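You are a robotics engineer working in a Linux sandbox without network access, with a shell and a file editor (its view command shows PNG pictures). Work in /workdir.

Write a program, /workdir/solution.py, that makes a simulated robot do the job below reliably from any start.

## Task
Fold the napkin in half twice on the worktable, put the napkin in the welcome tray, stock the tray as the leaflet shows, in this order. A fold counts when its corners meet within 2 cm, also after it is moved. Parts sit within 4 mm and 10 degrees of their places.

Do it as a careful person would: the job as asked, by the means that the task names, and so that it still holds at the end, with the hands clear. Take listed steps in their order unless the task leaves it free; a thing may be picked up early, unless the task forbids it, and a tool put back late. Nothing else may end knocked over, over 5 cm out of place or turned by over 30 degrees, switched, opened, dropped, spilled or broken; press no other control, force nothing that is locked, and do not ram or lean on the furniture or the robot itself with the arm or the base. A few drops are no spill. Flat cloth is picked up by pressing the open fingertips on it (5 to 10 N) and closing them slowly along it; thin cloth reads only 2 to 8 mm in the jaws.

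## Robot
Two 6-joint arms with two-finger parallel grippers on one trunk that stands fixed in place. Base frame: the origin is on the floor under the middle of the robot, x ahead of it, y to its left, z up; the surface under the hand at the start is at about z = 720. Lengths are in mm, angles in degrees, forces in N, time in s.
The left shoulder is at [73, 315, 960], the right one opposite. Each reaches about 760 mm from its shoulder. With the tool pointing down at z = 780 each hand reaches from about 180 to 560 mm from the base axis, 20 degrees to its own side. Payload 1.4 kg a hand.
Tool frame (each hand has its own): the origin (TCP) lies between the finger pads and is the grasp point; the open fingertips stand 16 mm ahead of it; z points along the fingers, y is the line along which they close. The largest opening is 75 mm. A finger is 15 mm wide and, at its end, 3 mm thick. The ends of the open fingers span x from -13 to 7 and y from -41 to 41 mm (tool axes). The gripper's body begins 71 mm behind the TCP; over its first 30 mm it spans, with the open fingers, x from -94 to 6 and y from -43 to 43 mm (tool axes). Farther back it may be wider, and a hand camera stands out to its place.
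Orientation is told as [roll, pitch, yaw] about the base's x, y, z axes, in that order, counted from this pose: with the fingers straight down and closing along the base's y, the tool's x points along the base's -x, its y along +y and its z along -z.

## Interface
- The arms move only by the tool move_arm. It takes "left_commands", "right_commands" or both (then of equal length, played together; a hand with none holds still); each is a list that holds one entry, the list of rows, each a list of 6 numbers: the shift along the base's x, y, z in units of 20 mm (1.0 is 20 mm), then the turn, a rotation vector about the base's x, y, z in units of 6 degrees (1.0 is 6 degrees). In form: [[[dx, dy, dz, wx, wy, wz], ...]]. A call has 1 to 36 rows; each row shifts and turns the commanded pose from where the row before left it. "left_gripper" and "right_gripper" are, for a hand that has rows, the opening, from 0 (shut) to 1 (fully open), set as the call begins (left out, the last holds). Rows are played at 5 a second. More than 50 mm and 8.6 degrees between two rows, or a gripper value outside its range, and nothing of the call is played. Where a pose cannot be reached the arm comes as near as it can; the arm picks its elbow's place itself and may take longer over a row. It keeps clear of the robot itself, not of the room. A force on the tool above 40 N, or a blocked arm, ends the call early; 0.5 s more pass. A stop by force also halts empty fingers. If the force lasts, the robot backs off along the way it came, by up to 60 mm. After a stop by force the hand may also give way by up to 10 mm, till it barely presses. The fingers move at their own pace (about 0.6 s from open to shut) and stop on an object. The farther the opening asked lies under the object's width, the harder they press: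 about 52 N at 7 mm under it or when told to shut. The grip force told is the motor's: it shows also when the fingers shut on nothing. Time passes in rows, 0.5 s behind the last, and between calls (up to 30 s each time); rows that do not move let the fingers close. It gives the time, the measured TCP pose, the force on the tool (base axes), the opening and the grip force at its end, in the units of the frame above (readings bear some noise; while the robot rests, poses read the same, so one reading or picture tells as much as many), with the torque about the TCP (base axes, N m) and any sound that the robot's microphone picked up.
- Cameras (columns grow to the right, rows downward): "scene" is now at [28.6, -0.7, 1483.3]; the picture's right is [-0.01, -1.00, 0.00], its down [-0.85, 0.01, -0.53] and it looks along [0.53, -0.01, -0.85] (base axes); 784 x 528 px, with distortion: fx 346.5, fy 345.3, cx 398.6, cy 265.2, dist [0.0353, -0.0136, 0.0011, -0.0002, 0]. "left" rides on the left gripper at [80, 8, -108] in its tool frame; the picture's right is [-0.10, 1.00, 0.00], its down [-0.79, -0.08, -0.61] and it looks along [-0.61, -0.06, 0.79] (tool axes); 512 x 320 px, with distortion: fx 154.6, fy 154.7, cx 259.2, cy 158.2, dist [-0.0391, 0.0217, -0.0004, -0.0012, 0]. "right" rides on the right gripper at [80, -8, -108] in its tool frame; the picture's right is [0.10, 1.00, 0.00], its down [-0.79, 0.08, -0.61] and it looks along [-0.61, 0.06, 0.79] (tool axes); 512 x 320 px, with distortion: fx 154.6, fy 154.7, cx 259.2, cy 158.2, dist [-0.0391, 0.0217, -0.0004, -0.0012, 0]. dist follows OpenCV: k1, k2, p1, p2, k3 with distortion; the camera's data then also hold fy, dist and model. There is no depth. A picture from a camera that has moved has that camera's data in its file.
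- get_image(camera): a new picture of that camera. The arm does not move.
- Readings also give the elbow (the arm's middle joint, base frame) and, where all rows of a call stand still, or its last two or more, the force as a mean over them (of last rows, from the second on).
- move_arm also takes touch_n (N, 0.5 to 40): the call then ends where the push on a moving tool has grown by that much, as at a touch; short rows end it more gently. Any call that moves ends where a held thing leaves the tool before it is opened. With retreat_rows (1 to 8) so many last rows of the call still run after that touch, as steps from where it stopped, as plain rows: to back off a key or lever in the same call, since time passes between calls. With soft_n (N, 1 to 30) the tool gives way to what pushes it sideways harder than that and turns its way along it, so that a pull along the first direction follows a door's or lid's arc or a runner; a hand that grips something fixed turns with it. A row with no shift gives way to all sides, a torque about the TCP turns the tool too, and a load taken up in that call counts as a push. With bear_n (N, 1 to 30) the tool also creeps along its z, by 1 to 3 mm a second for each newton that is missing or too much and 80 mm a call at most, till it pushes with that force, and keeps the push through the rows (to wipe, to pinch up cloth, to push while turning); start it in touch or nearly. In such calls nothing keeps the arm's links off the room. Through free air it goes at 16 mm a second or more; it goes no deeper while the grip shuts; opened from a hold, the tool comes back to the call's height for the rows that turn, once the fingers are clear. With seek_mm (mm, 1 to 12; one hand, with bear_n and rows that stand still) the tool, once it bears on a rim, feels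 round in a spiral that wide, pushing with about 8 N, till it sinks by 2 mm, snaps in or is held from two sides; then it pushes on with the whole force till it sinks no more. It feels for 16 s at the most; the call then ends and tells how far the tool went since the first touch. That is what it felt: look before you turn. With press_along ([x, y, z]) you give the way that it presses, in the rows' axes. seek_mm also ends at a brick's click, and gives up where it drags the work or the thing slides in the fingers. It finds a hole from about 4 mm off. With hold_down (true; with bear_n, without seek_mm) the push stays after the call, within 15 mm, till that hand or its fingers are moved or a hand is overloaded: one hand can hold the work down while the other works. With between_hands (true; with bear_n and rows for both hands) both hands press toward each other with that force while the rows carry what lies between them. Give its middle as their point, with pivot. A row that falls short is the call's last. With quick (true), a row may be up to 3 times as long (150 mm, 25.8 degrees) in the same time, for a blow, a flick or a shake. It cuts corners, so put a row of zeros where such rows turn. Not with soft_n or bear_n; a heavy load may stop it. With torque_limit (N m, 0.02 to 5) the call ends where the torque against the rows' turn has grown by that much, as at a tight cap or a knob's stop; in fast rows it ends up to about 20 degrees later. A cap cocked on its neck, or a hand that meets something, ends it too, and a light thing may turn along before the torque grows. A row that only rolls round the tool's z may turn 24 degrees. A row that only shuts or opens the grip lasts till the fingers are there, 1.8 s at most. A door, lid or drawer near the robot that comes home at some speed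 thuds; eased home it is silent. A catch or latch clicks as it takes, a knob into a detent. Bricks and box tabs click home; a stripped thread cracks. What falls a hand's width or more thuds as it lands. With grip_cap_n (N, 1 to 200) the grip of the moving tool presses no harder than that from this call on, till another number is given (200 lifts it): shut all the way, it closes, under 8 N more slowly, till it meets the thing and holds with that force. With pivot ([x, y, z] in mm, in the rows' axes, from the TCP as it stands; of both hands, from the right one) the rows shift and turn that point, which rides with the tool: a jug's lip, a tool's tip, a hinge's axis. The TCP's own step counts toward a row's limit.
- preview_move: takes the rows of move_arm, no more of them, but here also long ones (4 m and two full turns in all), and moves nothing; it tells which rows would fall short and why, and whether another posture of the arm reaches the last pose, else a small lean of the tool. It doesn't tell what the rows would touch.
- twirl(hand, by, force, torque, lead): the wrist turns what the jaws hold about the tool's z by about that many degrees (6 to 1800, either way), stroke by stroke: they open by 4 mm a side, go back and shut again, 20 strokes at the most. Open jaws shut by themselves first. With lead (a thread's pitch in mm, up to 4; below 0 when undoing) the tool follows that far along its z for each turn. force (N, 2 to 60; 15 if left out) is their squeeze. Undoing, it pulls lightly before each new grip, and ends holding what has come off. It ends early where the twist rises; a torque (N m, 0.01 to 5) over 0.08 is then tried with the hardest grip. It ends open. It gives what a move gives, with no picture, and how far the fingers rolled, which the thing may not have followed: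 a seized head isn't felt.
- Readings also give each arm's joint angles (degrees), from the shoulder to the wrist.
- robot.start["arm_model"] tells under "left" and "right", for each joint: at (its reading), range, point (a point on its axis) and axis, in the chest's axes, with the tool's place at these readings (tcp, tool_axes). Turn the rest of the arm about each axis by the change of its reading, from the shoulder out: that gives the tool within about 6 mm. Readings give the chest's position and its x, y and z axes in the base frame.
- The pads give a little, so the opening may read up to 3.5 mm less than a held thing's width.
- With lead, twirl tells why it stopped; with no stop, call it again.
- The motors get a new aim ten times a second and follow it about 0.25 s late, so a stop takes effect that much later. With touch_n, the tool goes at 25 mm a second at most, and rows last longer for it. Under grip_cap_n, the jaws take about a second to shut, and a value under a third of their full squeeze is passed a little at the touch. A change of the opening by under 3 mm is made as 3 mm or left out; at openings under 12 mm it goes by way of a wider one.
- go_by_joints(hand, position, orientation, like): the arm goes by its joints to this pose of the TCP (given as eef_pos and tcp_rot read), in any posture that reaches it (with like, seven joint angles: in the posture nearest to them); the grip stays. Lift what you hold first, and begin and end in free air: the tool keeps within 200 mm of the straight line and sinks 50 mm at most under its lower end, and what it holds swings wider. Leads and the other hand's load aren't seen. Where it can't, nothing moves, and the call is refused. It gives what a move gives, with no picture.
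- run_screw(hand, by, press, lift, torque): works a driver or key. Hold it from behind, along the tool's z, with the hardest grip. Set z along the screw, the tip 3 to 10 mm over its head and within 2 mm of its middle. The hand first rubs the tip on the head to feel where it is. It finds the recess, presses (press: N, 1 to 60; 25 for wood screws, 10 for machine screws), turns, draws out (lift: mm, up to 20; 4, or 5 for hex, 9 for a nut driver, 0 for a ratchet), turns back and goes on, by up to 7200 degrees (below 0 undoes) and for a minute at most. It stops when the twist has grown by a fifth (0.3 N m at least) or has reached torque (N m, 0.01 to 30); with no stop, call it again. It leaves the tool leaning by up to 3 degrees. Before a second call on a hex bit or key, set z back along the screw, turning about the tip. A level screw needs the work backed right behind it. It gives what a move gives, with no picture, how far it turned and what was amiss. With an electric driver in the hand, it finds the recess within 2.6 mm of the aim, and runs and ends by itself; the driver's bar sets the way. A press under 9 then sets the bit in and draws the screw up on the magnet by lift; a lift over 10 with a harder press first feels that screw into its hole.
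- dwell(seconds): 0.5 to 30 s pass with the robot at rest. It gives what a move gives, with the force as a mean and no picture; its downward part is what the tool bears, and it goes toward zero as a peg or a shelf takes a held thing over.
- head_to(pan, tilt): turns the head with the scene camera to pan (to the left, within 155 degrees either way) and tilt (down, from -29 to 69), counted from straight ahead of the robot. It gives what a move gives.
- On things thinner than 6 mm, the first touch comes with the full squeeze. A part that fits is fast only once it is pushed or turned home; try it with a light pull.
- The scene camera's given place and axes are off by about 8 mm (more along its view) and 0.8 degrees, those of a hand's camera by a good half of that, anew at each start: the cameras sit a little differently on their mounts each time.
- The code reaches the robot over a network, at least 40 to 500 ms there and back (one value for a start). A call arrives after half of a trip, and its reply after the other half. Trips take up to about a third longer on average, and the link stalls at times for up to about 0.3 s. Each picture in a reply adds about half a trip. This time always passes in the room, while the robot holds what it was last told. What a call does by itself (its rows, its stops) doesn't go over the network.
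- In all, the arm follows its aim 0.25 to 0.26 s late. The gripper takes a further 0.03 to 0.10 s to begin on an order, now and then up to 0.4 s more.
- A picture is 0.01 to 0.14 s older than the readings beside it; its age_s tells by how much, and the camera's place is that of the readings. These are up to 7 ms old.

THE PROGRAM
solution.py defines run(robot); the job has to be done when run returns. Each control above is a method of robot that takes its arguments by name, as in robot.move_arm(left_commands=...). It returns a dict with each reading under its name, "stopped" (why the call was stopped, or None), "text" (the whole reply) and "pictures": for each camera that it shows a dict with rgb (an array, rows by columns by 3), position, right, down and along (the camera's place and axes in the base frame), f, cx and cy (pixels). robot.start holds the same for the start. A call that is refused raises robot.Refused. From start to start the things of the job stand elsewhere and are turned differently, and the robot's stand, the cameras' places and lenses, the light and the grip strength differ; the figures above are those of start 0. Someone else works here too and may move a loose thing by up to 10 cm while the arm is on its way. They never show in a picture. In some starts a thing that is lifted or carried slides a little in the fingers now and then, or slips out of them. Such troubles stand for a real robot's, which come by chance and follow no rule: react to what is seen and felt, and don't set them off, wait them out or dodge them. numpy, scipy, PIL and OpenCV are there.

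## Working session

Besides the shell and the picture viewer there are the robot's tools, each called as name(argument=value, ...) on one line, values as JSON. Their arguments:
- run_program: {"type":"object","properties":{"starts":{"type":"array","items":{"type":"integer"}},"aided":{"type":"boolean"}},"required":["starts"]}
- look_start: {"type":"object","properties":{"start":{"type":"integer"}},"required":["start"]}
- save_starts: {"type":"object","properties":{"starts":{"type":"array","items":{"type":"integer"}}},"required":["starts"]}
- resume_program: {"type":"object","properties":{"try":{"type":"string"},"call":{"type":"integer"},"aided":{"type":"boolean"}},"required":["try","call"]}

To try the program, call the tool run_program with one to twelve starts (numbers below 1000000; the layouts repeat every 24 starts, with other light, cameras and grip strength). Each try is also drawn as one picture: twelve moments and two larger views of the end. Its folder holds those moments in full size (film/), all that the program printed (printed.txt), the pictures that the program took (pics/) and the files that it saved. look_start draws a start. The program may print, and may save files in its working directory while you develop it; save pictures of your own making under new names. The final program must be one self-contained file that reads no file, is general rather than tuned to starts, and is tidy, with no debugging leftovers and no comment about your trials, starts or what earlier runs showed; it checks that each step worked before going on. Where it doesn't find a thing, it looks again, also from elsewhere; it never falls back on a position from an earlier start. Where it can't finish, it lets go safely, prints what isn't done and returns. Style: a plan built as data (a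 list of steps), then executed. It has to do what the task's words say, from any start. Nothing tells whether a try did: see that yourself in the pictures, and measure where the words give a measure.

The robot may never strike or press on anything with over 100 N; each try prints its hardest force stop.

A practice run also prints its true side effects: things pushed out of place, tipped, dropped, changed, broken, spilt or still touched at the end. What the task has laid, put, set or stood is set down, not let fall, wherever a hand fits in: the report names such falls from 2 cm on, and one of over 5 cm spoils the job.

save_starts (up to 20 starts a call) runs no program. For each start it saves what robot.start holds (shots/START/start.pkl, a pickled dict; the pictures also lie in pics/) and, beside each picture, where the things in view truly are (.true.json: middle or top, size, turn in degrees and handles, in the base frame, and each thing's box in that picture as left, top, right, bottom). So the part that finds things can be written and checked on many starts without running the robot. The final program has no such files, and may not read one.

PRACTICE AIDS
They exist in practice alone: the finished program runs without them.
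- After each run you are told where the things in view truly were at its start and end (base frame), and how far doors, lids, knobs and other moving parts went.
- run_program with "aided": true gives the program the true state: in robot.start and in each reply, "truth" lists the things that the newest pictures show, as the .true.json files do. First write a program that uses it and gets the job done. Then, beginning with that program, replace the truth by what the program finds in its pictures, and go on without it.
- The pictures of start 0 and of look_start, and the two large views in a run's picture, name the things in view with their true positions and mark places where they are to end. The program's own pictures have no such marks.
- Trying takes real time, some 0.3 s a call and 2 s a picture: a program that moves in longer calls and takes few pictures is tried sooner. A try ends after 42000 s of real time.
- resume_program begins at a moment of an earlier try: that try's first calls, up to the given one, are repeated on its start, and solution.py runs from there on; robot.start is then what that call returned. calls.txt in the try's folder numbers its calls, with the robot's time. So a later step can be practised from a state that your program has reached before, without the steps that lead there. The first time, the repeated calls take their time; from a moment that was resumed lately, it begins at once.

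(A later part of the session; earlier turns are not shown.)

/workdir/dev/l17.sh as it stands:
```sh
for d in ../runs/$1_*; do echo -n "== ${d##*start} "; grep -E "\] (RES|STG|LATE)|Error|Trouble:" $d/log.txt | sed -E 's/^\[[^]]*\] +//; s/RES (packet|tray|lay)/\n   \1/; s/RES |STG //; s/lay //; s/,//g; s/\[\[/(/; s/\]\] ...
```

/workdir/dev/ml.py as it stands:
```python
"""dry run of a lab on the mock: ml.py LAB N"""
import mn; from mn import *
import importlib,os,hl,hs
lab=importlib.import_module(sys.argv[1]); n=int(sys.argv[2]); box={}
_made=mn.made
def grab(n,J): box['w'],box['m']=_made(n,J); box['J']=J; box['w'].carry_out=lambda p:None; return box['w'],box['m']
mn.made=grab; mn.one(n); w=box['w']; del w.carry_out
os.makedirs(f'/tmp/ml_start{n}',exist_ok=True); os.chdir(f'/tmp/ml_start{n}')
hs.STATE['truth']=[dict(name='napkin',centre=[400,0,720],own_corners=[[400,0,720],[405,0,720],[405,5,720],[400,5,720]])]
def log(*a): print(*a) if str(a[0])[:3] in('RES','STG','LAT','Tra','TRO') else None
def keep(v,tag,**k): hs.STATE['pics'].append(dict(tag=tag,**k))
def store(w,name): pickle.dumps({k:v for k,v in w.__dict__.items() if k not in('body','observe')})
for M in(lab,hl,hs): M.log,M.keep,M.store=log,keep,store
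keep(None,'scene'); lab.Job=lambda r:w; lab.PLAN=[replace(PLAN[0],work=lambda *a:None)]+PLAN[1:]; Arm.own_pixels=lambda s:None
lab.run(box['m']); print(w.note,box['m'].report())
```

```bash
cd /workdir/dev; sed -i "s/^_made=mn.made/_made=mn.made; hs.STATE['pics'].append(dict(tag='scene')); hl.log=lambda *a:None/" ml.py; for n in 0 1 2; do python ml.py p_lab18 $n 2>&1 | tail -14 | cut -c1-60 | tr '\n' ';'; echo; done
```

```text
  File "/workdir/dev/p_lab18.py", line 44, in hook;    other(tag,*a); P=STATE.get('P',{});    ~~~~~^^^^^^^^;  File "/workdir/dev/hl.py", line 73, in hook;    when,arm,pinch,miss=a; amp,patch,v=STATE['stripes']; kee;                                       ~~~~~^^^^^^^^^^^;KeyError: 'stripes';;EXC "/workdir/dev/hl.py", line 73, in hook;    when,arm,pinch,miss=a; amp,patch,v=STATE['stripes']; kee;                                       ~~~~~^^^^^^^^^^^;KeyError: 'stripes';;['lay2@[577.  52.]'] gap 18 ['body', 'finger', array([530., ;
  File "/workdir/dev/p_lab18.py", line 44, in hook;    other(tag,*a); P=STATE.get('P',{});    ~~~~~^^^^^^^^;  File "/workdir/dev/hl.py", line 73, in hook;    when,arm,pinch,miss=a; amp,patch,v=STATE['stripes']; kee;                                       ~~~~~^^^^^^^^^^^;KeyError: 'stripes';;EXC "/workdir/dev/hl.py", line 73, in hook;    when,arm,pinch,miss=a; amp,patch,v=STATE['stripes']; kee;                                       ~~~~~^^^^^^^^^^^;KeyError: 'stripes';;['shift[-46.  13.] r564', 'lay2@[571. -44.]'] gap 18 ['finge;
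  File "/workdir/dev/p_lab18.py", line 44, in hook;    other(tag,*a); P=STATE.get('P',{});    ~~~~~^^^^^^^^;  File "/workdir/dev/hl.py", line 73, in hook;    when,arm,pinch,miss=a; amp,patch,v=STATE['stripes']; kee;                                       ~~~~~^^^^^^^^^^^;KeyError: 'stripes';;EXC "/workdir/dev/hl.py", line 73, in hook;    when,arm,pinch,miss=a; amp,patch,v=STATE['stripes']; kee;                                       ~~~~~^^^^^^^^^^^;KeyError: 'stripes';;['lay2@[615.  88.]'] gap 24 ['body', 'finger', array([556., ;
```

```bash
cd /workdir/dev; sed -i "s/^keep(None,'scene');/hs.STATE['stripes']=(0,None,None); keep(None,'scene');/" ml.py; for n in 0 1 2; do python ml.py p_lab18 $n 2>&1 | tail -14 | cut -c1-60 | tr '\n' ';'; echo; done
```

```text
RES strip True [5, 5] [[0, -5], [0, -5]];STG [[0, -5], [0, -5]];RES lay hA 7 t [-2, -2, 2, 2] x [-2, 2, 2, -2];RES lay L 7 t [-3, -1, 3, 1] r [1, -3, -1, 3];RES z [6, 6] 30;RES lay M 7 t [-3, -1, 3, 1] r [1, -3, -1, 3];RES z [3, 3] 30;RES lay A 7 t [-3, -1, 3, 1] r [1, -3, -1, 3];RES z [6, 6] 30;RES packet True 7 t [-3, -1, 3, 1] r [1, -3, -1, 3];['lay2@[577.  52.]', 'lay2e@[506.  35.]', 'swivel -95', 'lay;
RES strip True [5, 5] [[0, -5], [0, -5]];STG [[0, -5], [0, -5]];RES lay hA 7 t [-2, -2, 2, 2] x [-2, 2, 2, -2];RES lay A 7 t [-3, -1, 3, 1] r [1, -3, -1, 3];RES z [6, 6] 30;RES lay L 7 t [-4, 0, 4, 0] r [0, -4, 0, 4];RES z [6, 6] 30;RES lay M 7 t [-4, 0, 4, 0] r [0, -4, 0, 4];RES z [3, 3] 30;RES packet True 7 t [-4, 0, 4, 0] r [0, -4, 0, 4];['shift[-46.  13.] r564', 'lay2@[571. -44.]', 'lay2e@[500. -;
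RES strip True [5, 5] [[0, -5], [0, -5]];STG [[0, -5], [0, -5]];RES lay hA 7 t [-2, -2, 2, 2] x [-2, 2, 2, -2];RES lay M 7 t [-3, -1, 3, 1] r [1, -3, -1, 3];RES z [3, 3] 20;RES lay A 7 t [-3, -1, 3, 1] r [1, -3, -1, 3];RES z [6, 6] 0;RES lay L 7 t [-3, -1, 3, 1] r [1, -3, -1, 3];RES z [6, 6] 20;RES packet True 7 t [-3, -1, 3, 1] r [1, -3, -1, 3];['lay2@[615.  88.]', 'lay2e@[545.  70.]', 'swivel -95', 'lay;
```

run_program(starts=[1152,1153,1154,1156,1157,1165,1170,1129,1132,1133,1135,1147], aided=true)

```text
start 1152: the program ran to its end; ended at 431 s after 172 calls; force stops 0; side effects: none; picture: runs/130_start1152/film.png
truly, at the start (base frame, mm): napkin middle [457.0, 40.0, 742.0], its own corners [[462.0, 38.0, 720.0], [503.0, -40.0, 725.0], [401.0, 6.0, 721.0], [464.0, 132.0, 721.0]], 20% lying open; worktable top [660.0, -5.0, 720.0], turned -90.0 degrees; welcome tray top [536.0, -276.0, 726.0], turned 166.0 degrees; welcome tray middle [521.0, -337.0, 734.0], turned 166.0 degrees; schnapps flask middle [333.0, 363.0, 790.0], turned -149.0 degrees; cranberry jam jar middle [661.0, 262.0, 740.0], turned -86.0 degrees; apricot jam jar middle [267.0, 301.0, 740.0], turned 87.0 degrees; little honey jar middle [602.0, 360.0, 753.0], turned -122.0 degrees; pewter cup middle [539.0, 404.0, 751.0], turned 52.0 degrees; pewter cup middle [424.0, 365.0, 751.0], turned -92.0 degrees; souvenir cow bell middle [422.0, 285.0, 757.0], turned -92.0 degrees; wooden heart middle [410.0, 481.0, 730.0], turned 179.0 degrees; pantry board middle [463.0, 324.0, 724.0], turned -92.0 degrees
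truly, at the end (base frame, mm): napkin middle [418.0, -9.0, 725.0], its own corners [[341.0, 58.0, 721.0], [346.0, 57.0, 725.0], [347.0, 40.0, 726.0], [358.0, 56.0, 721.0]], 26% lying open; welcome tray top [536.0, -276.0, 726.0], turned 166.0 degrees; welcome tray middle [521.0, -337.0, 734.0], turned 166.0 degrees; cranberry jam jar middle [661.0, 262.0, 740.0], turned -86.0 degrees; apricot jam jar middle [267.0, 301.0, 740.0], turned 87.0 degrees; wooden heart middle [410.0, 481.0, 730.0], turned 179.0 degrees; pantry board middle [463.0, 324.0, 724.0], turned -92.0 degrees

start 1153: the program ran to its end; ended at 427 s after 177 calls; force stops 0; side effects: none; picture: runs/130_start1153/film.png
truly, at the start (base frame, mm): napkin middle [457.0, -60.0, 742.0], its own corners [[462.0, -62.0, 720.0], [503.0, -140.0, 725.0], [401.0, -94.0, 721.0], [464.0, 32.0, 721.0]], 20% lying open; worktable top [660.0, -105.0, 720.0], turned -90.0 degrees; welcome tray top [431.0, -384.0, 726.0], turned -90.0 degrees; welcome tray middle [494.0, -384.0, 734.0], turned -90.0 degrees; schnapps flask middle [609.0, 392.0, 740.0], turned 180.0 degrees; cranberry jam jar middle [654.0, 196.0, 740.0], turned 95.0 degrees; apricot jam jar middle [322.0, 159.0, 753.0], turned 1.0 degrees; little honey jar middle [534.0, 312.0, 753.0], turned -153.0 degrees; pewter cup middle [360.0, 285.0, 751.0], turned 122.0 degrees; pewter cup middle [420.0, 270.0, 751.0], turned -90.0 degrees; souvenir cow bell middle [420.0, 190.0, 757.0], turned -90.0 degrees; wooden heart middle [369.0, 155.0, 759.0], turned 92.0 degrees; pantry board middle [460.0, 230.0, 724.0], turned -90.0 degrees
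truly, at the end (base frame, mm): napkin middle [419.0, -94.0, 725.0], its own corners [[327.0, -31.0, 721.0], [363.0, -22.0, 722.0], [362.0, -20.0, 731.0], [382.0, -24.0, 721.0]], 27% lying open; welcome tray top [393.0, -375.0, 726.0], turned -89.0 degrees; welcome tray middle [456.0, -375.0, 734.0], turned -89.0 degrees; schnapps flask middle [609.0, 392.0, 740.0], turned 180.0 degrees; cranberry jam jar middle [654.0, 196.0, 740.0], turned 95.0 degrees; little honey jar middle [534.0, 312.0, 753.0], turned -153.0 degrees; pewter cup middle [360.0, 285.0, 751.0], turned 122.0 degrees; pewter cup middle [420.0, 270.0, 751.0], turned -90.0 degrees; pantry board middle [460.0, 230.0, 724.0], turned -90.0 degrees

start 1154: the program ran to its end; ended at 447 s after 180 calls; force stops 0; side effects: none; picture: runs/130_start1154/film.png
truly, at the start (base frame, mm): napkin middle [507.0, 90.0, 742.0], its own corners [[512.0, 88.0, 720.0], [553.0, 10.0, 725.0], [451.0, 56.0, 721.0], [514.0, 182.0, 721.0]], 20% lying open; worktable top [710.0, 45.0, 720.0], turned -90.0 degrees; welcome tray top [589.0, -256.0, 726.0], turned 158.0 degrees; welcome tray middle [565.0, -314.0, 734.0], turned 158.0 degrees; schnapps flask middle [622.0, 447.0, 790.0], turned -78.0 degrees; cranberry jam jar middle [638.0, 369.0, 753.0], turned -78.0 degrees; apricot jam jar middle [387.0, 305.0, 753.0], turned -1.0 degrees; little honey jar middle [565.0, 354.0, 753.0], turned -78.0 degrees; pewter cup middle [501.0, 464.0, 751.0], turned 85.0 degrees; pewter cup middle [429.0, 436.0, 751.0], turned -13.0 degrees; souvenir cow bell middle [446.0, 292.0, 757.0], turned 97.0 degrees; wooden heart middle [394.0, 359.0, 759.0], turned -172.0 degrees; pantry board middle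 [522.0, 386.0, 724.0], turned -78.0 degrees
truly, at the end (base frame, mm): napkin middle [474.0, 2.0, 724.0], its own corners [[410.0, 74.0, 721.0], [399.0, 66.0, 721.0], [408.0, 80.0, 723.0], [422.0, 77.0, 721.0]], 27% lying open; welcome tray top [589.0, -256.0, 726.0], turned 158.0 degrees; welcome tray middle [565.0, -314.0, 734.0], turned 158.0 degrees; schnapps flask middle [622.0, 447.0, 790.0], turned -78.0 degrees; pewter cup middle [501.0, 464.0, 751.0], turned 85.0 degrees; pewter cup middle [429.0, 436.0, 751.0], turned -13.0 degrees; souvenir cow bell middle [446.0, 292.0, 757.0], turned 97.0 degrees; pantry board middle [522.0, 386.0, 724.0], turned -78.0 degrees; welcome tray leaflet middle [830.0, 137.0, 853.0], turned -84.0 degrees

start 1156: the program ran to its end; ended at 808 s after 344 calls; force stops 0; side effects: none; picture: runs/130_start1156/film.png
truly, at the start (base frame, mm): napkin middle [507.0, -60.0, 742.0], its own corners [[512.0, -62.0, 720.0], [553.0, -140.0, 725.0], [451.0, -94.0, 721.0], [514.0, 32.0, 721.0]], 20% lying open; worktable top [710.0, -105.0, 720.0], turned -90.0 degrees; welcome tray top [546.0, -400.0, 726.0], turned 156.0 degrees; welcome tray middle [520.0, -457.0, 734.0], turned 156.0 degrees; schnapps flask middle [651.0, 252.0, 790.0], turned -50.0 degrees; cranberry jam jar middle [388.0, 215.0, 753.0], turned 89.0 degrees; apricot jam jar middle [316.0, 316.0, 740.0], turned -93.0 degrees; little honey jar middle [545.0, 190.0, 753.0], turned -90.0 degrees; pewter cup middle [560.0, 358.0, 736.0], turned -4.0 degrees; pewter cup middle [647.0, 361.0, 736.0], turned 178.0 degrees; souvenir cow bell middle [470.0, 190.0, 757.0], turned -90.0 degrees; wooden heart middle [434.0, 311.0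, 759.0], turned -64.0 degrees; pantry board middle [510.0, 230.0, 724.0], turned -90.0 degrees
truly, at the end (base frame, mm): napkin middle [458.0, -40.0, 723.0], its own corners [[542.0, -178.0, 721.0], [571.0, 80.0, 723.0], [321.0, 99.0, 729.0], [332.0, -179.0, 734.0]], 85% lying open; worktable top [710.0, -105.0, 720.0], turned -90.0 degrees; welcome tray top [528.0, -379.0, 726.0], turned 158.0 degrees; welcome tray middle [504.0, -437.0, 734.0], turned 158.0 degrees; schnapps flask middle [651.0, 252.0, 790.0], turned -50.0 degrees; cranberry jam jar middle [388.0, 216.0, 753.0], turned 88.0 degrees; apricot jam jar middle [316.0, 316.0, 740.0], turned -93.0 degrees; little honey jar middle [545.0, 190.0, 753.0], turned -90.0 degrees; pewter cup middle [560.0, 358.0, 736.0], turned -4.0 degrees; pewter cup middle [647.0, 361.0, 736.0], turned 178.0 degrees; souvenir cow bell middle [470.0, 191.0, 757.0], turned -90.0 degrees; wooden heart middle [434.0, 312.0, 759.0], turned -64.0 degrees; pantry board middle [510.0, 230.0, 724.0], turned -90.0 degrees

start 1157: the program ran to its end; ended at 530 s after 226 calls; force stops 0; side effects: none; picture: runs/130_start1157/film.png
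truly, at the start (base frame, mm): napkin middle [457.0, 40.0, 742.0], its own corners [[462.0, 38.0, 720.0], [503.0, -40.0, 725.0], [401.0, 6.0, 721.0], [464.0, 132.0, 721.0]], 20% lying open; worktable top [660.0, -5.0, 720.0], turned -90.0 degrees; welcome tray top [485.0, -279.0, 726.0], turned 180.0 degrees; welcome tray middle [485.0, -342.0, 734.0], turned 180.0 degrees; schnapps flask middle [541.0, 495.0, 740.0], turned 1.0 degrees; cranberry jam jar middle [592.0, 264.0, 753.0], turned -176.0 degrees; apricot jam jar middle [258.0, 251.0, 739.0], turned 107.0 degrees; little honey jar middle [644.0, 383.0, 740.0], turned -89.0 degrees; pewter cup middle [487.0, 371.0, 751.0], turned -88.0 degrees; pewter cup middle [398.0, 463.0, 736.0], turned -8.0 degrees; souvenir cow bell middle [415.0, 288.0, 757.0], turned -88.0 degrees; wooden heart middle [311.0, 468.0, 730.0], turned 8.0 degrees; pantry board middle [454.0, 329.0, 724.0], turned -88.0 degrees
truly, at the end (base frame, mm): napkin middle [416.0, 6.0, 724.0], its own corners [[316.0, 49.0, 721.0], [348.0, 71.0, 723.0], [359.0, 82.0, 721.0], [349.0, 75.0, 721.0]], 28% lying open; welcome tray top [485.0, -279.0, 726.0], turned 180.0 degrees; welcome tray middle [485.0, -342.0, 734.0], turned 180.0 degrees; schnapps flask middle [541.0, 495.0, 740.0], turned 1.0 degrees; cranberry jam jar middle [592.0, 264.0, 753.0], turned -176.0 degrees; apricot jam jar middle [258.0, 251.0, 739.0], turned 107.0 degrees; pewter cup middle [398.0, 463.0, 736.0], turned -8.0 degrees; wooden heart middle [311.0, 468.0, 730.0], turned 8.0 degrees; pantry board middle [454.0, 329.0, 724.0], turned -88.0 degrees; welcome tray leaflet middle [721.0, -66.0, 853.0], turned -89.0 degrees

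start 1165: the program ran to its end; ended at 495 s after 191 calls; force stops 0; side effects: none; picture: runs/130_start1165/film.png
truly, at the start (base frame, mm): napkin middle [454.0, -25.0, 744.0], its own corners [[460.0, -11.0, 721.0], [500.0, -105.0, 721.0], [404.0, -33.0, 721.0], [461.0, 56.0, 721.0]], 20% lying open; worktable top [660.0, -55.0, 720.0], turned -90.0 degrees; welcome tray top [493.0, -224.0, 726.0], turned 180.0 degrees; welcome tray middle [492.0, -287.0, 734.0], turned 180.0 degrees; schnapps flask middle [686.0, 344.0, 740.0], turned 92.0 degrees; cranberry jam jar middle [660.0, 233.0, 740.0], turned -89.0 degrees; apricot jam jar middle [358.0, 226.0, 753.0], turned -20.0 degrees; little honey jar middle [495.0, 243.0, 753.0], turned -88.0 degrees; pewter cup middle [485.0, 360.0, 751.0], turned 12.0 degrees; pewter cup middle [418.0, 320.0, 751.0], turned -88.0 degrees; souvenir cow bell middle [363.0, 360.0, 757.0], turned 123.0 degrees; wooden heart middle [320.0, 304.0, 759.0], turned -89.0 degrees; pantry board middle [459.0, 282.0, 724.0], turned -88.0 degrees
truly, at the end (base frame, mm): napkin middle [414.0, -15.0, 724.0], its own corners [[331.0, 54.0, 721.0], [352.0, 51.0, 724.0], [351.0, 51.0, 725.0], [348.0, 50.0, 721.0]], 26% lying open; worktable top [660.0, -55.0, 720.0], turned -90.0 degrees; welcome tray top [479.0, -288.0, 726.0], turned -180.0 degrees; welcome tray middle [480.0, -351.0, 734.0], turned -180.0 degrees; schnapps flask middle [686.0, 344.0, 740.0], turned 92.0 degrees; cranberry jam jar middle [660.0, 233.0, 740.0], turned -89.0 degrees; apricot jam jar middle [358.0, 226.0, 753.0], turned -20.0 degrees; little honey jar middle [495.0, 243.0, 753.0], turned -88.0 degrees; pantry board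 middle [459.0, 282.0, 724.0], turned -88.0 degrees

start 1170: the program ran to its end; ended at 549 s after 221 calls; force stops 0; side effects: none; picture: runs/130_start1170/film.png
truly, at the start (base frame, mm): napkin middle [457.0, 40.0, 742.0], its own corners [[462.0, 38.0, 720.0], [503.0, -40.0, 725.0], [401.0, 6.0, 721.0], [464.0, 132.0, 721.0]], 20% lying open; worktable top [660.0, -5.0, 720.0], turned -90.0 degrees; welcome tray top [477.0, -402.0, 726.0], turned 14.0 degrees; welcome tray middle [462.0, -341.0, 734.0], turned 14.0 degrees; schnapps flask middle [398.0, 492.0, 740.0], turned 4.0 degrees; cranberry jam jar middle [559.0, 401.0, 753.0], turned 155.0 degrees; apricot jam jar middle [326.0, 255.0, 753.0], turned -78.0 degrees; little honey jar middle [495.0, 294.0, 753.0], turned -88.0 degrees; pewter cup middle [492.0, 374.0, 751.0], turned -88.0 degrees; pewter cup middle [601.0, 328.0, 751.0], turned -132.0 degrees; souvenir cow bell middle [420.0, 291.0, 757.0], turned -88.0 degrees; wooden heart middle [339.0, 343.0, 759.0], turned 8.0 degrees; pantry board middle [458.0, 332.0, 724.0], turned -88.0 degrees
truly, at the end (base frame, mm): napkin middle [414.0, -7.0, 724.0], its own corners [[329.0, 43.0, 721.0], [329.0, 41.0, 735.0], [343.0, 59.0, 739.0], [333.0, 35.0, 721.0]], 27% lying open; welcome tray top [477.0, -402.0, 726.0], turned 14.0 degrees; welcome tray middle [462.0, -341.0, 734.0], turned 14.0 degrees; schnapps flask middle [398.0, 492.0, 740.0], turned 4.0 degrees; cranberry jam jar middle [559.0, 401.0, 753.0], turned 155.0 degrees; apricot jam jar middle [326.0, 255.0, 753.0], turned -78.0 degrees; little honey jar middle [495.0, 294.0, 753.0], turned -88.0 degrees; pantry board middle [458.0, 332.0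, 724.0], turned -88.0 degrees

start 1129: the program ran to its end; ended at 795 s after 341 calls; force stops 0; side effects: none; picture: runs/130_start1129/film.png
truly, at the start (base frame, mm): napkin middle [457.0, -60.0, 742.0], its own corners [[462.0, -62.0, 720.0], [503.0, -140.0, 725.0], [401.0, -94.0, 721.0], [464.0, 32.0, 721.0]], 20% lying open; worktable top [660.0, -105.0, 720.0], turned -90.0 degrees; welcome tray top [431.0, -384.0, 726.0], turned -90.0 degrees; welcome tray middle [494.0, -384.0, 734.0], turned -90.0 degrees; schnapps flask middle [609.0, 392.0, 740.0], turned 180.0 degrees; cranberry jam jar middle [654.0, 196.0, 740.0], turned 95.0 degrees; apricot jam jar middle [322.0, 159.0, 753.0], turned 1.0 degrees; little honey jar middle [534.0, 312.0, 753.0], turned -153.0 degrees; pewter cup middle [360.0, 285.0, 751.0], turned 122.0 degrees; pewter cup middle [420.0, 270.0, 751.0], turned -90.0 degrees; souvenir cow bell middle [420.0, 190.0, 757.0], turned -90.0 degrees; wooden heart middle [369.0, 155.0, 759.0], turned 92.0 degrees; pantry board middle [460.0, 230.0, 724.0], turned -90.0 degrees
truly, at the end (base frame, mm): napkin middle [467.0, -43.0, 722.0], its own corners [[300.0, 73.0, 729.0], [359.0, -204.0, 721.0], [555.0, -168.0, 722.0], [556.0, 104.0, 743.0]], 84% lying open; worktable top [660.0, -105.0, 720.0], turned -90.0 degrees; welcome tray top [397.0, -377.0, 726.0], turned -89.0 degrees; welcome tray middle [460.0, -377.0, 734.0], turned -89.0 degrees; schnapps flask middle [609.0, 392.0, 740.0], turned 180.0 degrees; cranberry jam jar middle [654.0, 196.0, 740.0], turned 95.0 degrees; apricot jam jar middle [322.0, 159.0, 753.0], turned 1.0 degrees; little honey jar middle [534.0, 312.0, 753.0], turned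 -153.0 degrees; pewter cup middle [360.0, 285.0, 751.0], turned 122.0 degrees; pewter cup middle [420.0, 270.0, 751.0], turned -90.0 degrees; souvenir cow bell middle [420.0, 190.0, 757.0], turned -90.0 degrees; wooden heart middle [369.0, 155.0, 759.0], turned 92.0 degrees; pantry board middle [460.0, 230.0, 724.0], turned -90.0 degrees; welcome tray leaflet middle [822.0, -39.0, 853.0], turned -95.0 degrees

start 1132: the program ran to its end; ended at 617 s after 242 calls; force stops 0; side effects: none; picture: runs/130_start1132/film.png
truly, at the start (base frame, mm): napkin middle [507.0, -60.0, 742.0], its own corners [[512.0, -62.0, 720.0], [553.0, -140.0, 725.0], [451.0, -94.0, 721.0], [514.0, 32.0, 721.0]], 20% lying open; worktable top [710.0, -105.0, 720.0], turned -90.0 degrees; welcome tray top [546.0, -400.0, 726.0], turned 156.0 degrees; welcome tray middle [520.0, -457.0, 734.0], turned 156.0 degrees; schnapps flask middle [651.0, 252.0, 790.0], turned -50.0 degrees; cranberry jam jar middle [388.0, 215.0, 753.0], turned 89.0 degrees; apricot jam jar middle [316.0, 316.0, 740.0], turned -93.0 degrees; little honey jar middle [545.0, 190.0, 753.0], turned -90.0 degrees; pewter cup middle [560.0, 358.0, 736.0], turned -4.0 degrees; pewter cup middle [647.0, 361.0, 736.0], turned 178.0 degrees; souvenir cow bell middle [470.0, 190.0, 757.0], turned -90.0 degrees; wooden heart middle [434.0, 311.0, 759.0], turned -64.0 degrees; pantry board middle [510.0, 230.0, 724.0], turned -90.0 degrees
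truly, at the end (base frame, mm): napkin middle [439.0, -91.0, 725.0], its own corners [[367.0, -25.0, 722.0], [390.0, -14.0, 721.0], [351.0, -31.0, 726.0], [381.0, -18.0, 723.0]], 27% lying open; worktable top [710.0, -105.0, 720.0], turned -90.0 degrees; welcome tray top [546.0, -400.0, 726.0], turned 156.0 degrees; welcome tray middle [520.0, -457.0, 734.0], turned 156.0 degrees; schnapps flask middle [651.0, 252.0, 790.0], turned -50.0 degrees; apricot jam jar middle [316.0, 316.0, 740.0], turned -93.0 degrees; pewter cup middle [560.0, 358.0, 736.0], turned -4.0 degrees; pewter cup middle [647.0, 361.0, 736.0], turned 178.0 degrees; wooden heart middle [434.0, 311.0, 759.0], turned -64.0 degrees; pantry board middle [510.0, 230.0, 724.0], turned -90.0 degrees

start 1133: the program ran to its end; ended at 497 s after 190 calls; force stops 0; side effects: none; picture: runs/130_start1133/film.png
truly, at the start (base frame, mm): napkin middle [457.0, 40.0, 742.0], its own corners [[462.0, 38.0, 720.0], [503.0, -40.0, 725.0], [401.0, 6.0, 721.0], [464.0, 132.0, 721.0]], 20% lying open; worktable top [660.0, -5.0, 720.0], turned -90.0 degrees; welcome tray top [485.0, -279.0, 726.0], turned 180.0 degrees; welcome tray middle [485.0, -342.0, 734.0], turned 180.0 degrees; schnapps flask middle [541.0, 495.0, 740.0], turned 1.0 degrees; cranberry jam jar middle [592.0, 264.0, 753.0], turned -176.0 degrees; apricot jam jar middle [258.0, 251.0, 739.0], turned 107.0 degrees; little honey jar middle [644.0, 383.0, 740.0], turned -89.0 degrees; pewter cup middle [487.0, 371.0, 751.0], turned -88.0 degrees; pewter cup middle [398.0, 463.0, 736.0], turned -8.0 degrees; souvenir cow bell middle [415.0, 288.0, 757.0], turned -88.0 degrees; wooden heart middle [311.0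, 468.0, 730.0], turned 8.0 degrees; pantry board middle [454.0, 329.0, 724.0], turned -88.0 degrees
truly, at the end (base frame, mm): napkin middle [417.0, -7.0, 723.0], its own corners [[335.0, 46.0, 721.0], [345.0, 64.0, 721.0], [347.0, 67.0, 726.0], [350.0, 52.0, 721.0]], 26% lying open; welcome tray top [485.0, -279.0, 726.0], turned 180.0 degrees; welcome tray middle [485.0, -342.0, 734.0], turned 180.0 degrees; schnapps flask middle [541.0, 495.0, 740.0], turned 1.0 degrees; cranberry jam jar middle [592.0, 264.0, 753.0], turned -176.0 degrees; apricot jam jar middle [258.0, 251.0, 739.0], turned 107.0 degrees; pewter cup middle [398.0, 463.0, 736.0], turned -8.0 degrees; wooden heart middle [311.0, 468.0, 730.0], turned 8.0 degrees; pantry board middle [454.0, 329.0, 724.0], turned -88.0 degrees; welcome tray leaflet middle [721.0, -66.0, 853.0], turned -89.0 degrees

start 1135: the program ran to its end; ended at 833 s after 363 calls; force stops 0; side effects: none; picture: runs/130_start1135/film.png
truly, at the start (base frame, mm): napkin middle [507.0, -110.0, 742.0], its own corners [[512.0, -112.0, 720.0], [553.0, -190.0, 725.0], [451.0, -144.0, 721.0], [514.0, -18.0, 721.0]], 20% lying open; worktable top [710.0, -155.0, 720.0], turned -90.0 degrees; welcome tray top [506.0, -583.0, 726.0], turned -81.0 degrees; welcome tray middle [568.0, -573.0, 734.0], turned -81.0 degrees; schnapps flask middle [639.0, 242.0, 790.0], turned -35.0 degrees; cranberry jam jar middle [654.0, 165.0, 753.0], turned 92.0 degrees; apricot jam jar middle [378.0, 53.0, 740.0], turned 176.0 degrees; little honey jar middle [547.0, 137.0, 753.0], turned -92.0 degrees; pewter cup middle [408.0, 206.0, 751.0], turned 5.0 degrees; pewter cup middle [549.0, 315.0, 736.0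], turned 173.0 degrees; souvenir cow bell middle [472.0, 140.0, 757.0], turned -92.0 degrees; wooden heart middle [413.0, 261.0, 759.0], turned 108.0 degrees; pantry board middle [513.0, 178.0, 724.0], turned -92.0 degrees
truly, at the end (base frame, mm): napkin middle [460.0, -102.0, 724.0], its own corners [[598.0, -220.0, 721.0], [325.0, -241.0, 725.0], [324.0, 37.0, 734.0], [534.0, 11.0, 729.0]], 87% lying open; worktable top [710.0, -155.0, 720.0], turned -90.0 degrees; welcome tray top [448.0, -473.0, 726.0], turned -81.0 degrees; welcome tray middle [511.0, -463.0, 734.0], turned -81.0 degrees; schnapps flask middle [639.0, 242.0, 790.0], turned -35.0 degrees; cranberry jam jar middle [654.0, 165.0, 753.0], turned 92.0 degrees; apricot jam jar middle [450.0, 348.0, 744.0], turned -25.0 degrees; little honey jar middle [547.0, 137.0, 753.0], turned -92.0 degrees; pewter cup middle [408.0, 206.0, 751.0], turned 5.0 degrees; pewter cup middle [549.0, 315.0, 736.0], turned 173.0 degrees; souvenir cow bell middle [472.0, 140.0, 757.0], turned -92.0 degrees; wooden heart middle [413.0, 261.0, 759.0], turned 108.0 degrees; pantry board middle [513.0, 178.0, 724.0], turned -92.0 degrees

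start 1147: the program ran to its end; ended at 840 s after 362 calls; force stops 0; side effects: none; picture: runs/130_start1147/film.png
truly, at the start (base frame, mm): napkin middle [507.0, -10.0, 742.0], its own corners [[512.0, -12.0, 720.0], [553.0, -90.0, 725.0], [451.0, -44.0, 721.0], [514.0, 82.0, 721.0]], 20% lying open; worktable top [710.0, -55.0, 720.0], turned -90.0 degrees; welcome tray top [550.0, -429.0, 726.0], turned 11.0 degrees; welcome tray middle [537.0, -367.0, 734.0], turned 11.0 degrees; schnapps flask middle [648.0, 323.0, 790.0], turned -95.0 degrees; cranberry jam jar middle [621.0, 251.0, 753.0], turned -89.0 degrees; apricot jam jar middle [401.0, 247.0, 753.0], turned -89.0 degrees; little honey jar middle [546.0, 250.0, 753.0], turned -89.0 degrees; pewter cup middle [551.0, 364.0, 751.0], turned 53.0 degrees; pewter cup middle [470.0, 328.0, 751.0], turned -89.0 degrees; souvenir cow bell middle [396.0, 151.0, 736.0], turned 9.0 degrees; wooden heart middle [329.0, 349.0, 735.0], turned 8.0 degrees; pantry board middle [510.0, 289.0, 724.0], turned -89.0 degrees
truly, at the end (base frame, mm): napkin middle [479.0, 18.0, 722.0], its own corners [[607.0, 150.0, 721.0], [614.0, -130.0, 739.0], [328.0, -118.0, 731.0], [344.0, 174.0, 723.0]], 96% lying open; worktable top [710.0, -55.0, 720.0], turned -90.0 degrees; welcome tray top [550.0, -429.0, 726.0], turned 11.0 degrees; welcome tray middle [537.0, -367.0, 734.0], turned 11.0 degrees; schnapps flask middle [648.0, 323.0, 790.0], turned -95.0 degrees; cranberry jam jar middle [621.0, 251.0, 753.0], turned -89.0 degrees; apricot jam jar middle [401.0, 247.0, 753.0], turned -89.0 degrees; little honey jar middle [546.0, 250.0, 753.0], turned -89.0 degrees; pewter cup middle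 [551.0, 364.0, 751.0], turned 53.0 degrees; pewter cup middle [470.0, 328.0, 751.0], turned -89.0 degrees; souvenir cow bell middle [428.0, 471.0, 736.0], turned 2.0 degrees; wooden heart middle [329.0, 349.0, 735.0], turned 8.0 degrees; pantry board middle [510.0, 289.0, 724.0], turned -89.0 degrees; welcome tray leaflet middle [831.0, 44.0, 853.0], turned -98.0 degrees
```

```bash
cd /workdir/dev; ./l17.sh 130 | cut -c1-200; grep -h "snap" ../runs/130_*/log.txt | cut -c1-120
```

```text
== 1129 LATE;
== 1132 strip False [17 20] (-13 11|17 -10);(-11 12|15 -5)
   hA 44 t [-2 22 -19 -1] x [-14 -10 4 20]
   A 33 t [0 16 -17 2] r [3 1 1 -6];z [12 14] 0
   L 46 t [6 18 -28 4] r [9 0 -1 -8];z [12 9] 20
   M 43 t [-6 9 -21 18] r [2 -3 9 -7];z [10 6] 20
   packet False 43 t [-6 9 -21 18] r [2 -3 9 -7];
== 1133 strip True [5 17] (-2 0|7 -16);(-2 1|4 -12)
   hA 45 t [11 3 -17 4] x [-22 1 13 8]
   M 24 t [10 4 -13 -1] r [5 3 0 -7];z [10 10] 30
   A 29 t [9 5 -18 4] r [4 2 -2 -4];z [11 12] 30
   L 24 t [9 6 -14 -1] r [6 4 0 -9];z [12 13] 30
   packet False 25 t [9 6 -15 0] r [4 4 -1 -8];
== 1135 LATE;
== 1147 LATE;
== 1152 strip True [4 12] (4 -1|4 -12);(3 1|11 -10)
   hA 62 t [9 0 -11 2] x [-38 -1 15 23]
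   L 26 t [-10 1 -6 15] r [-4 6 7 -9];z [13 11] 30
   M 25 t [-15 3 3 9] r [-7 7 11 -11];z [10 9] 30
   A 20 t [-11 2 1 8] r [-7 4 9 -6];z [10 12] 30
   packet False 20 t [-11 2 0 9] r [-7 4 9 -6];
== 1153 strip True [14 18] (-4 -7|9 -15);(4 -1|30 -18)
   hA 57 t [17 3 -27 6] x [-20 -8 10 18]
   A 42 t [8 2 -25 15] r [1 0 7 -8];z [10 13] 30
   L 55 t [8 2 -30 19] r [0 -4 14 -10];z [10 13] 30
   M 55 t [6 4 -27 17] r [1 -2 17 -17];z [8 10] 30
   packet False 55 t [5 5 -27 17] r [1 -2 17 -16];
== 1154 strip True [9 12] (4 -7|0 -12);(9 -12|-2 -5)
   hA 44 t [14 -6 -7 -2] x [-25 -1 13 14]
   M 30 t [0 -13 -2 16] r [5 2 0 -7];z [10 16] 20
   A 23 t [11 -12 0 2] r [4 2 -2 -4];z [14 16] 0
   L 25 t [3 -14 0 11] r [6 1 -1 -6];z [12 22] 20
   packet True 25 t [3 -14 0 11] r [5 1 0 -6];
== 1156 LATE;
== 1157 strip True [4 5] (3 2|0 0);(12 -4|3 -1)
   hA 41 t [9 -26 8 9] x [-10 -7 2 14]
   M 40 t [6 -27 10 11] r [-1 7 -3 -3];z [11 7] 30
   A 43 t [4 -26 8 15] r [-1 8 -3 -4];z [11 9] 30
   L 53 t [5 -33 8 20] r [-3 6 -1 -2];z [10 8] 30
   packet False 54 t [5 -33 8 20] r [-2 6 0 -3];
== 1165 strip True [2 4] (0 4|1 -1);(2 2|3 -3)
   hA 36 t [10 8 -18 0] x [-7 -6 8 5]
   A 24 t [3 0 -13 10] r [-6 -7 8 5];z [16 15] 30
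   L 22 t [6 7 -11 -2] r [-2 -4 9 -3];z [16 14] 30
   M 22 t [4 4 -8 0] r [-5 -5 12 -2];z [15 11] 30
   packet False 21 t [4 4 -8 1] r [-4 -5 12 -3];
== 1170 strip True [12 17] (11 3|-1 12);(14 -12|-1 9)
   hA 44 t [17 -3 -4 -10] x [-22 -6 16 12]
   L 30 t [15 -3 -4 -8] r [2 3 5 -11];z [14 13] 30
   M 29 t [15 -3 -3 -9] r [1 2 5 -9];z [13 11] 30
   A 33 t [21 -6 -5 -10] r [2 1 3 -6];z [14 14] 30
   packet False 32 t [17 -5 -4 -8] r [0 2 3 -5];
[197 499s 753r] NOTE ('snap', [np.float64(2.8), np.float64(3.6)])
[147 377s 630r] NOTE ('snap', [np.float64(-0.0), np.float64(3.9)])
[131 326s 512r] NOTE ('snap', [np.float64(1.4), np.float64(1.9)])
[137 324s 541r] NOTE ('snap', [np.float64(3.0), np.float64(3.2)])
[137 336s 547r] NOTE ('snap', [np.float64(-0.4), np.float64(-3.7)])
[184 424s 696r] NOTE ('snap', [np.float64(-1.1), np.float64(-2.2)])
[140 362s 592r] NOTE ('snap', [np.float64(3.4), np.float64(-1.4)])
[176 437s 712r] NOTE ('snap', [np.float64(-0.7), np.float64(-1.1)])
```

```bash
cd /workdir/dev; for r in $(ls ../runs | cut -d_ -f1 | sort -u | tail -52); do n=$(cat ../runs/${r}_*/log.txt 2>/dev/null | grep -cE "DID fold_again|RES packet|RES fold2|RES end"); k=$(ls -d ../runs/${r}_* | wc -l); [ $k -gt 1 ] && echo -n "$r:$k:$n "; done; echo; diff <(sed -n '/^class Pinch/,/^class NapkinWork/p' src_old18/m_napkin.py) <(sed -n '/^class Pinch/,/^class NapkinWork/p' src/m_napkin.py) | grep '^<' | cut -c1-200; sed -n '/def across_strip/,/def unfold_strip/p;/def folds/,/def swivels/p' src_old18/m_napkin.py
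```

```text
082:4:0 083:12:0 084:12:1 085:12:6 095:12:9 114:12:27 119:12:8 122:12:9 125:12:10 127:12:9 128:12:8 129:12:0 130:12:8 
<     With `cant` the hand is rolled by so many degrees as it presses, so that the nearer finger bears more.
<     cant: float = 0.0
<         return {arm: (middle + arm.side * span / 2 * self.across, turn(np.radians(roll) * Y) @ R) for arm, (_, R) in self.rise[-1].items()}
<         return wrap(phase - math.copysign(CHECK / 4, self.cloth.phase(pinch.point, across)), CHECK)
<         for allowed in (1.2, 1.5, 1.8, 2.4, np.inf):
<             down = {arm: [(poses[arm][0] - 2 * Z, turn(-np.radians(pinches[arm].cant) * Y) @ poses[arm][1])] for arm in arms}
<             self.body.move(down, pace=8, rest=3, pressing=True,
<         """Presses open fingertips on the cloth, shuts them and lifts. A light press takes the upper layer, a firm one all."""
<         top = np.mean([point for point, _ in lay.rise[-1].values()], axis=0)
<             self.carry([lay.stop(top, before + step)], pace=10, pressing=True)
<                     aside = arm.side * (norm(line) + t * (span - norm(line))) / 2 * heading(bearing(line) + t * spin)
<             try:
<                 for stop in [stop for apart in {span, widest} for stop in lay.descent(apart)[::-1] + [lay.stop(top, apart)]] + rise:
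<                     self.holding(stop)
<                 if all(self.clear_between(a, b) for a, b in itertools.pairwise(map(self.holding, lay.descent(span)))):
<                     return lay
<             except Trouble:
<                 continue
<             HOOK('down')
    def folds(self, pinches, wide, ahead):
        """Lays that take cloth by its middle line, so that its halves hang side by side."""
        for dip, y, far in itertools.product(self.dips(), self.tracks(wide, ahead), (ahead, 175)) if pinches else ():
            way = self.over_edge(np.array([self.table.low[0] + far, y, TABLE_Z]), HALF - 10, dip)
            widest = norm(pinches[self.left].point - pinches[self.right].point) + 10
            for rolls in ((0, 0, 0, 20, 20), (30, 35, 30, 20, 20)):
                yield self.plan_lay(pinches, way, Y, widest, 1.0, rolls)

    def swivels(self, middle, closed):
    def across_strip(closed, free):
        """Pinches that raise both layers of the strip between a point of its closed edge and one of its hems."""
        across = unit(free - closed)
        return [Pinch(closed + 14 * across, bearing(across), 44, press=10, exact=True),
                Pinch(free - 16 * across, bearing(across), 72, press=20, exact=True, cant=2.2)]

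    def fold_again(self):
        a, b, c, d = self.in_order(self.cloth)
        closed, free = self.cloth.on_border([(b + c) / 2, (a + d) / 2], unit(c - b + d - a))
        HOOK('note', ('snap', [round(norm(p - q), 1) for p, q in zip((closed, free), [(b + c) / 2, (a + d) / 2])]))
        self.lay(self.planned(lambda: self.folds(self.abreast(self.across_strip(closed, free), range(20, 46, 5)), HALF, 210),
                              'there is no room to fold the napkin again'))
        self.layers, self.open_corner = 4, 3 if free[1] > closed[1] else 0

    def inside_corners(self, cloth, by):
        """The point that lies so far inside the stack of the four corners."""
        corner = self.in_order(cloth)[self.open_corner]
        return corner + by * unit(cloth.middle - corner)

    def pat(self):
        """Presses the stack of corners flat."""
        point = self.inside_corners(self.cloth, 12)
        pinches = first((self.choose_pinches({arm: Pinch(point, 0, 8)}, 80) for arm in sorted(self.arms, key=lambda arm: -arm.side * point[1])),
                        'no hand reaches the corners')
        HOOK('plan', pinches)
        for arm, pose in self.approach({arm: replace(pinch, point=point + 15 * Z) for arm, pinch in pinches.items()}).items():
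            self.body.move({arm: [shifted(pose, -12 * Z)]}, pace=6, rest=3, push={arm: -10 * Z}, pressing=True)
            self.body.call('dwell', seconds=2)
            self.body.move({arm: [self.raised(arm, pose, 45)]}, pace=12)

    def unfold_strip(self, cloth):
```

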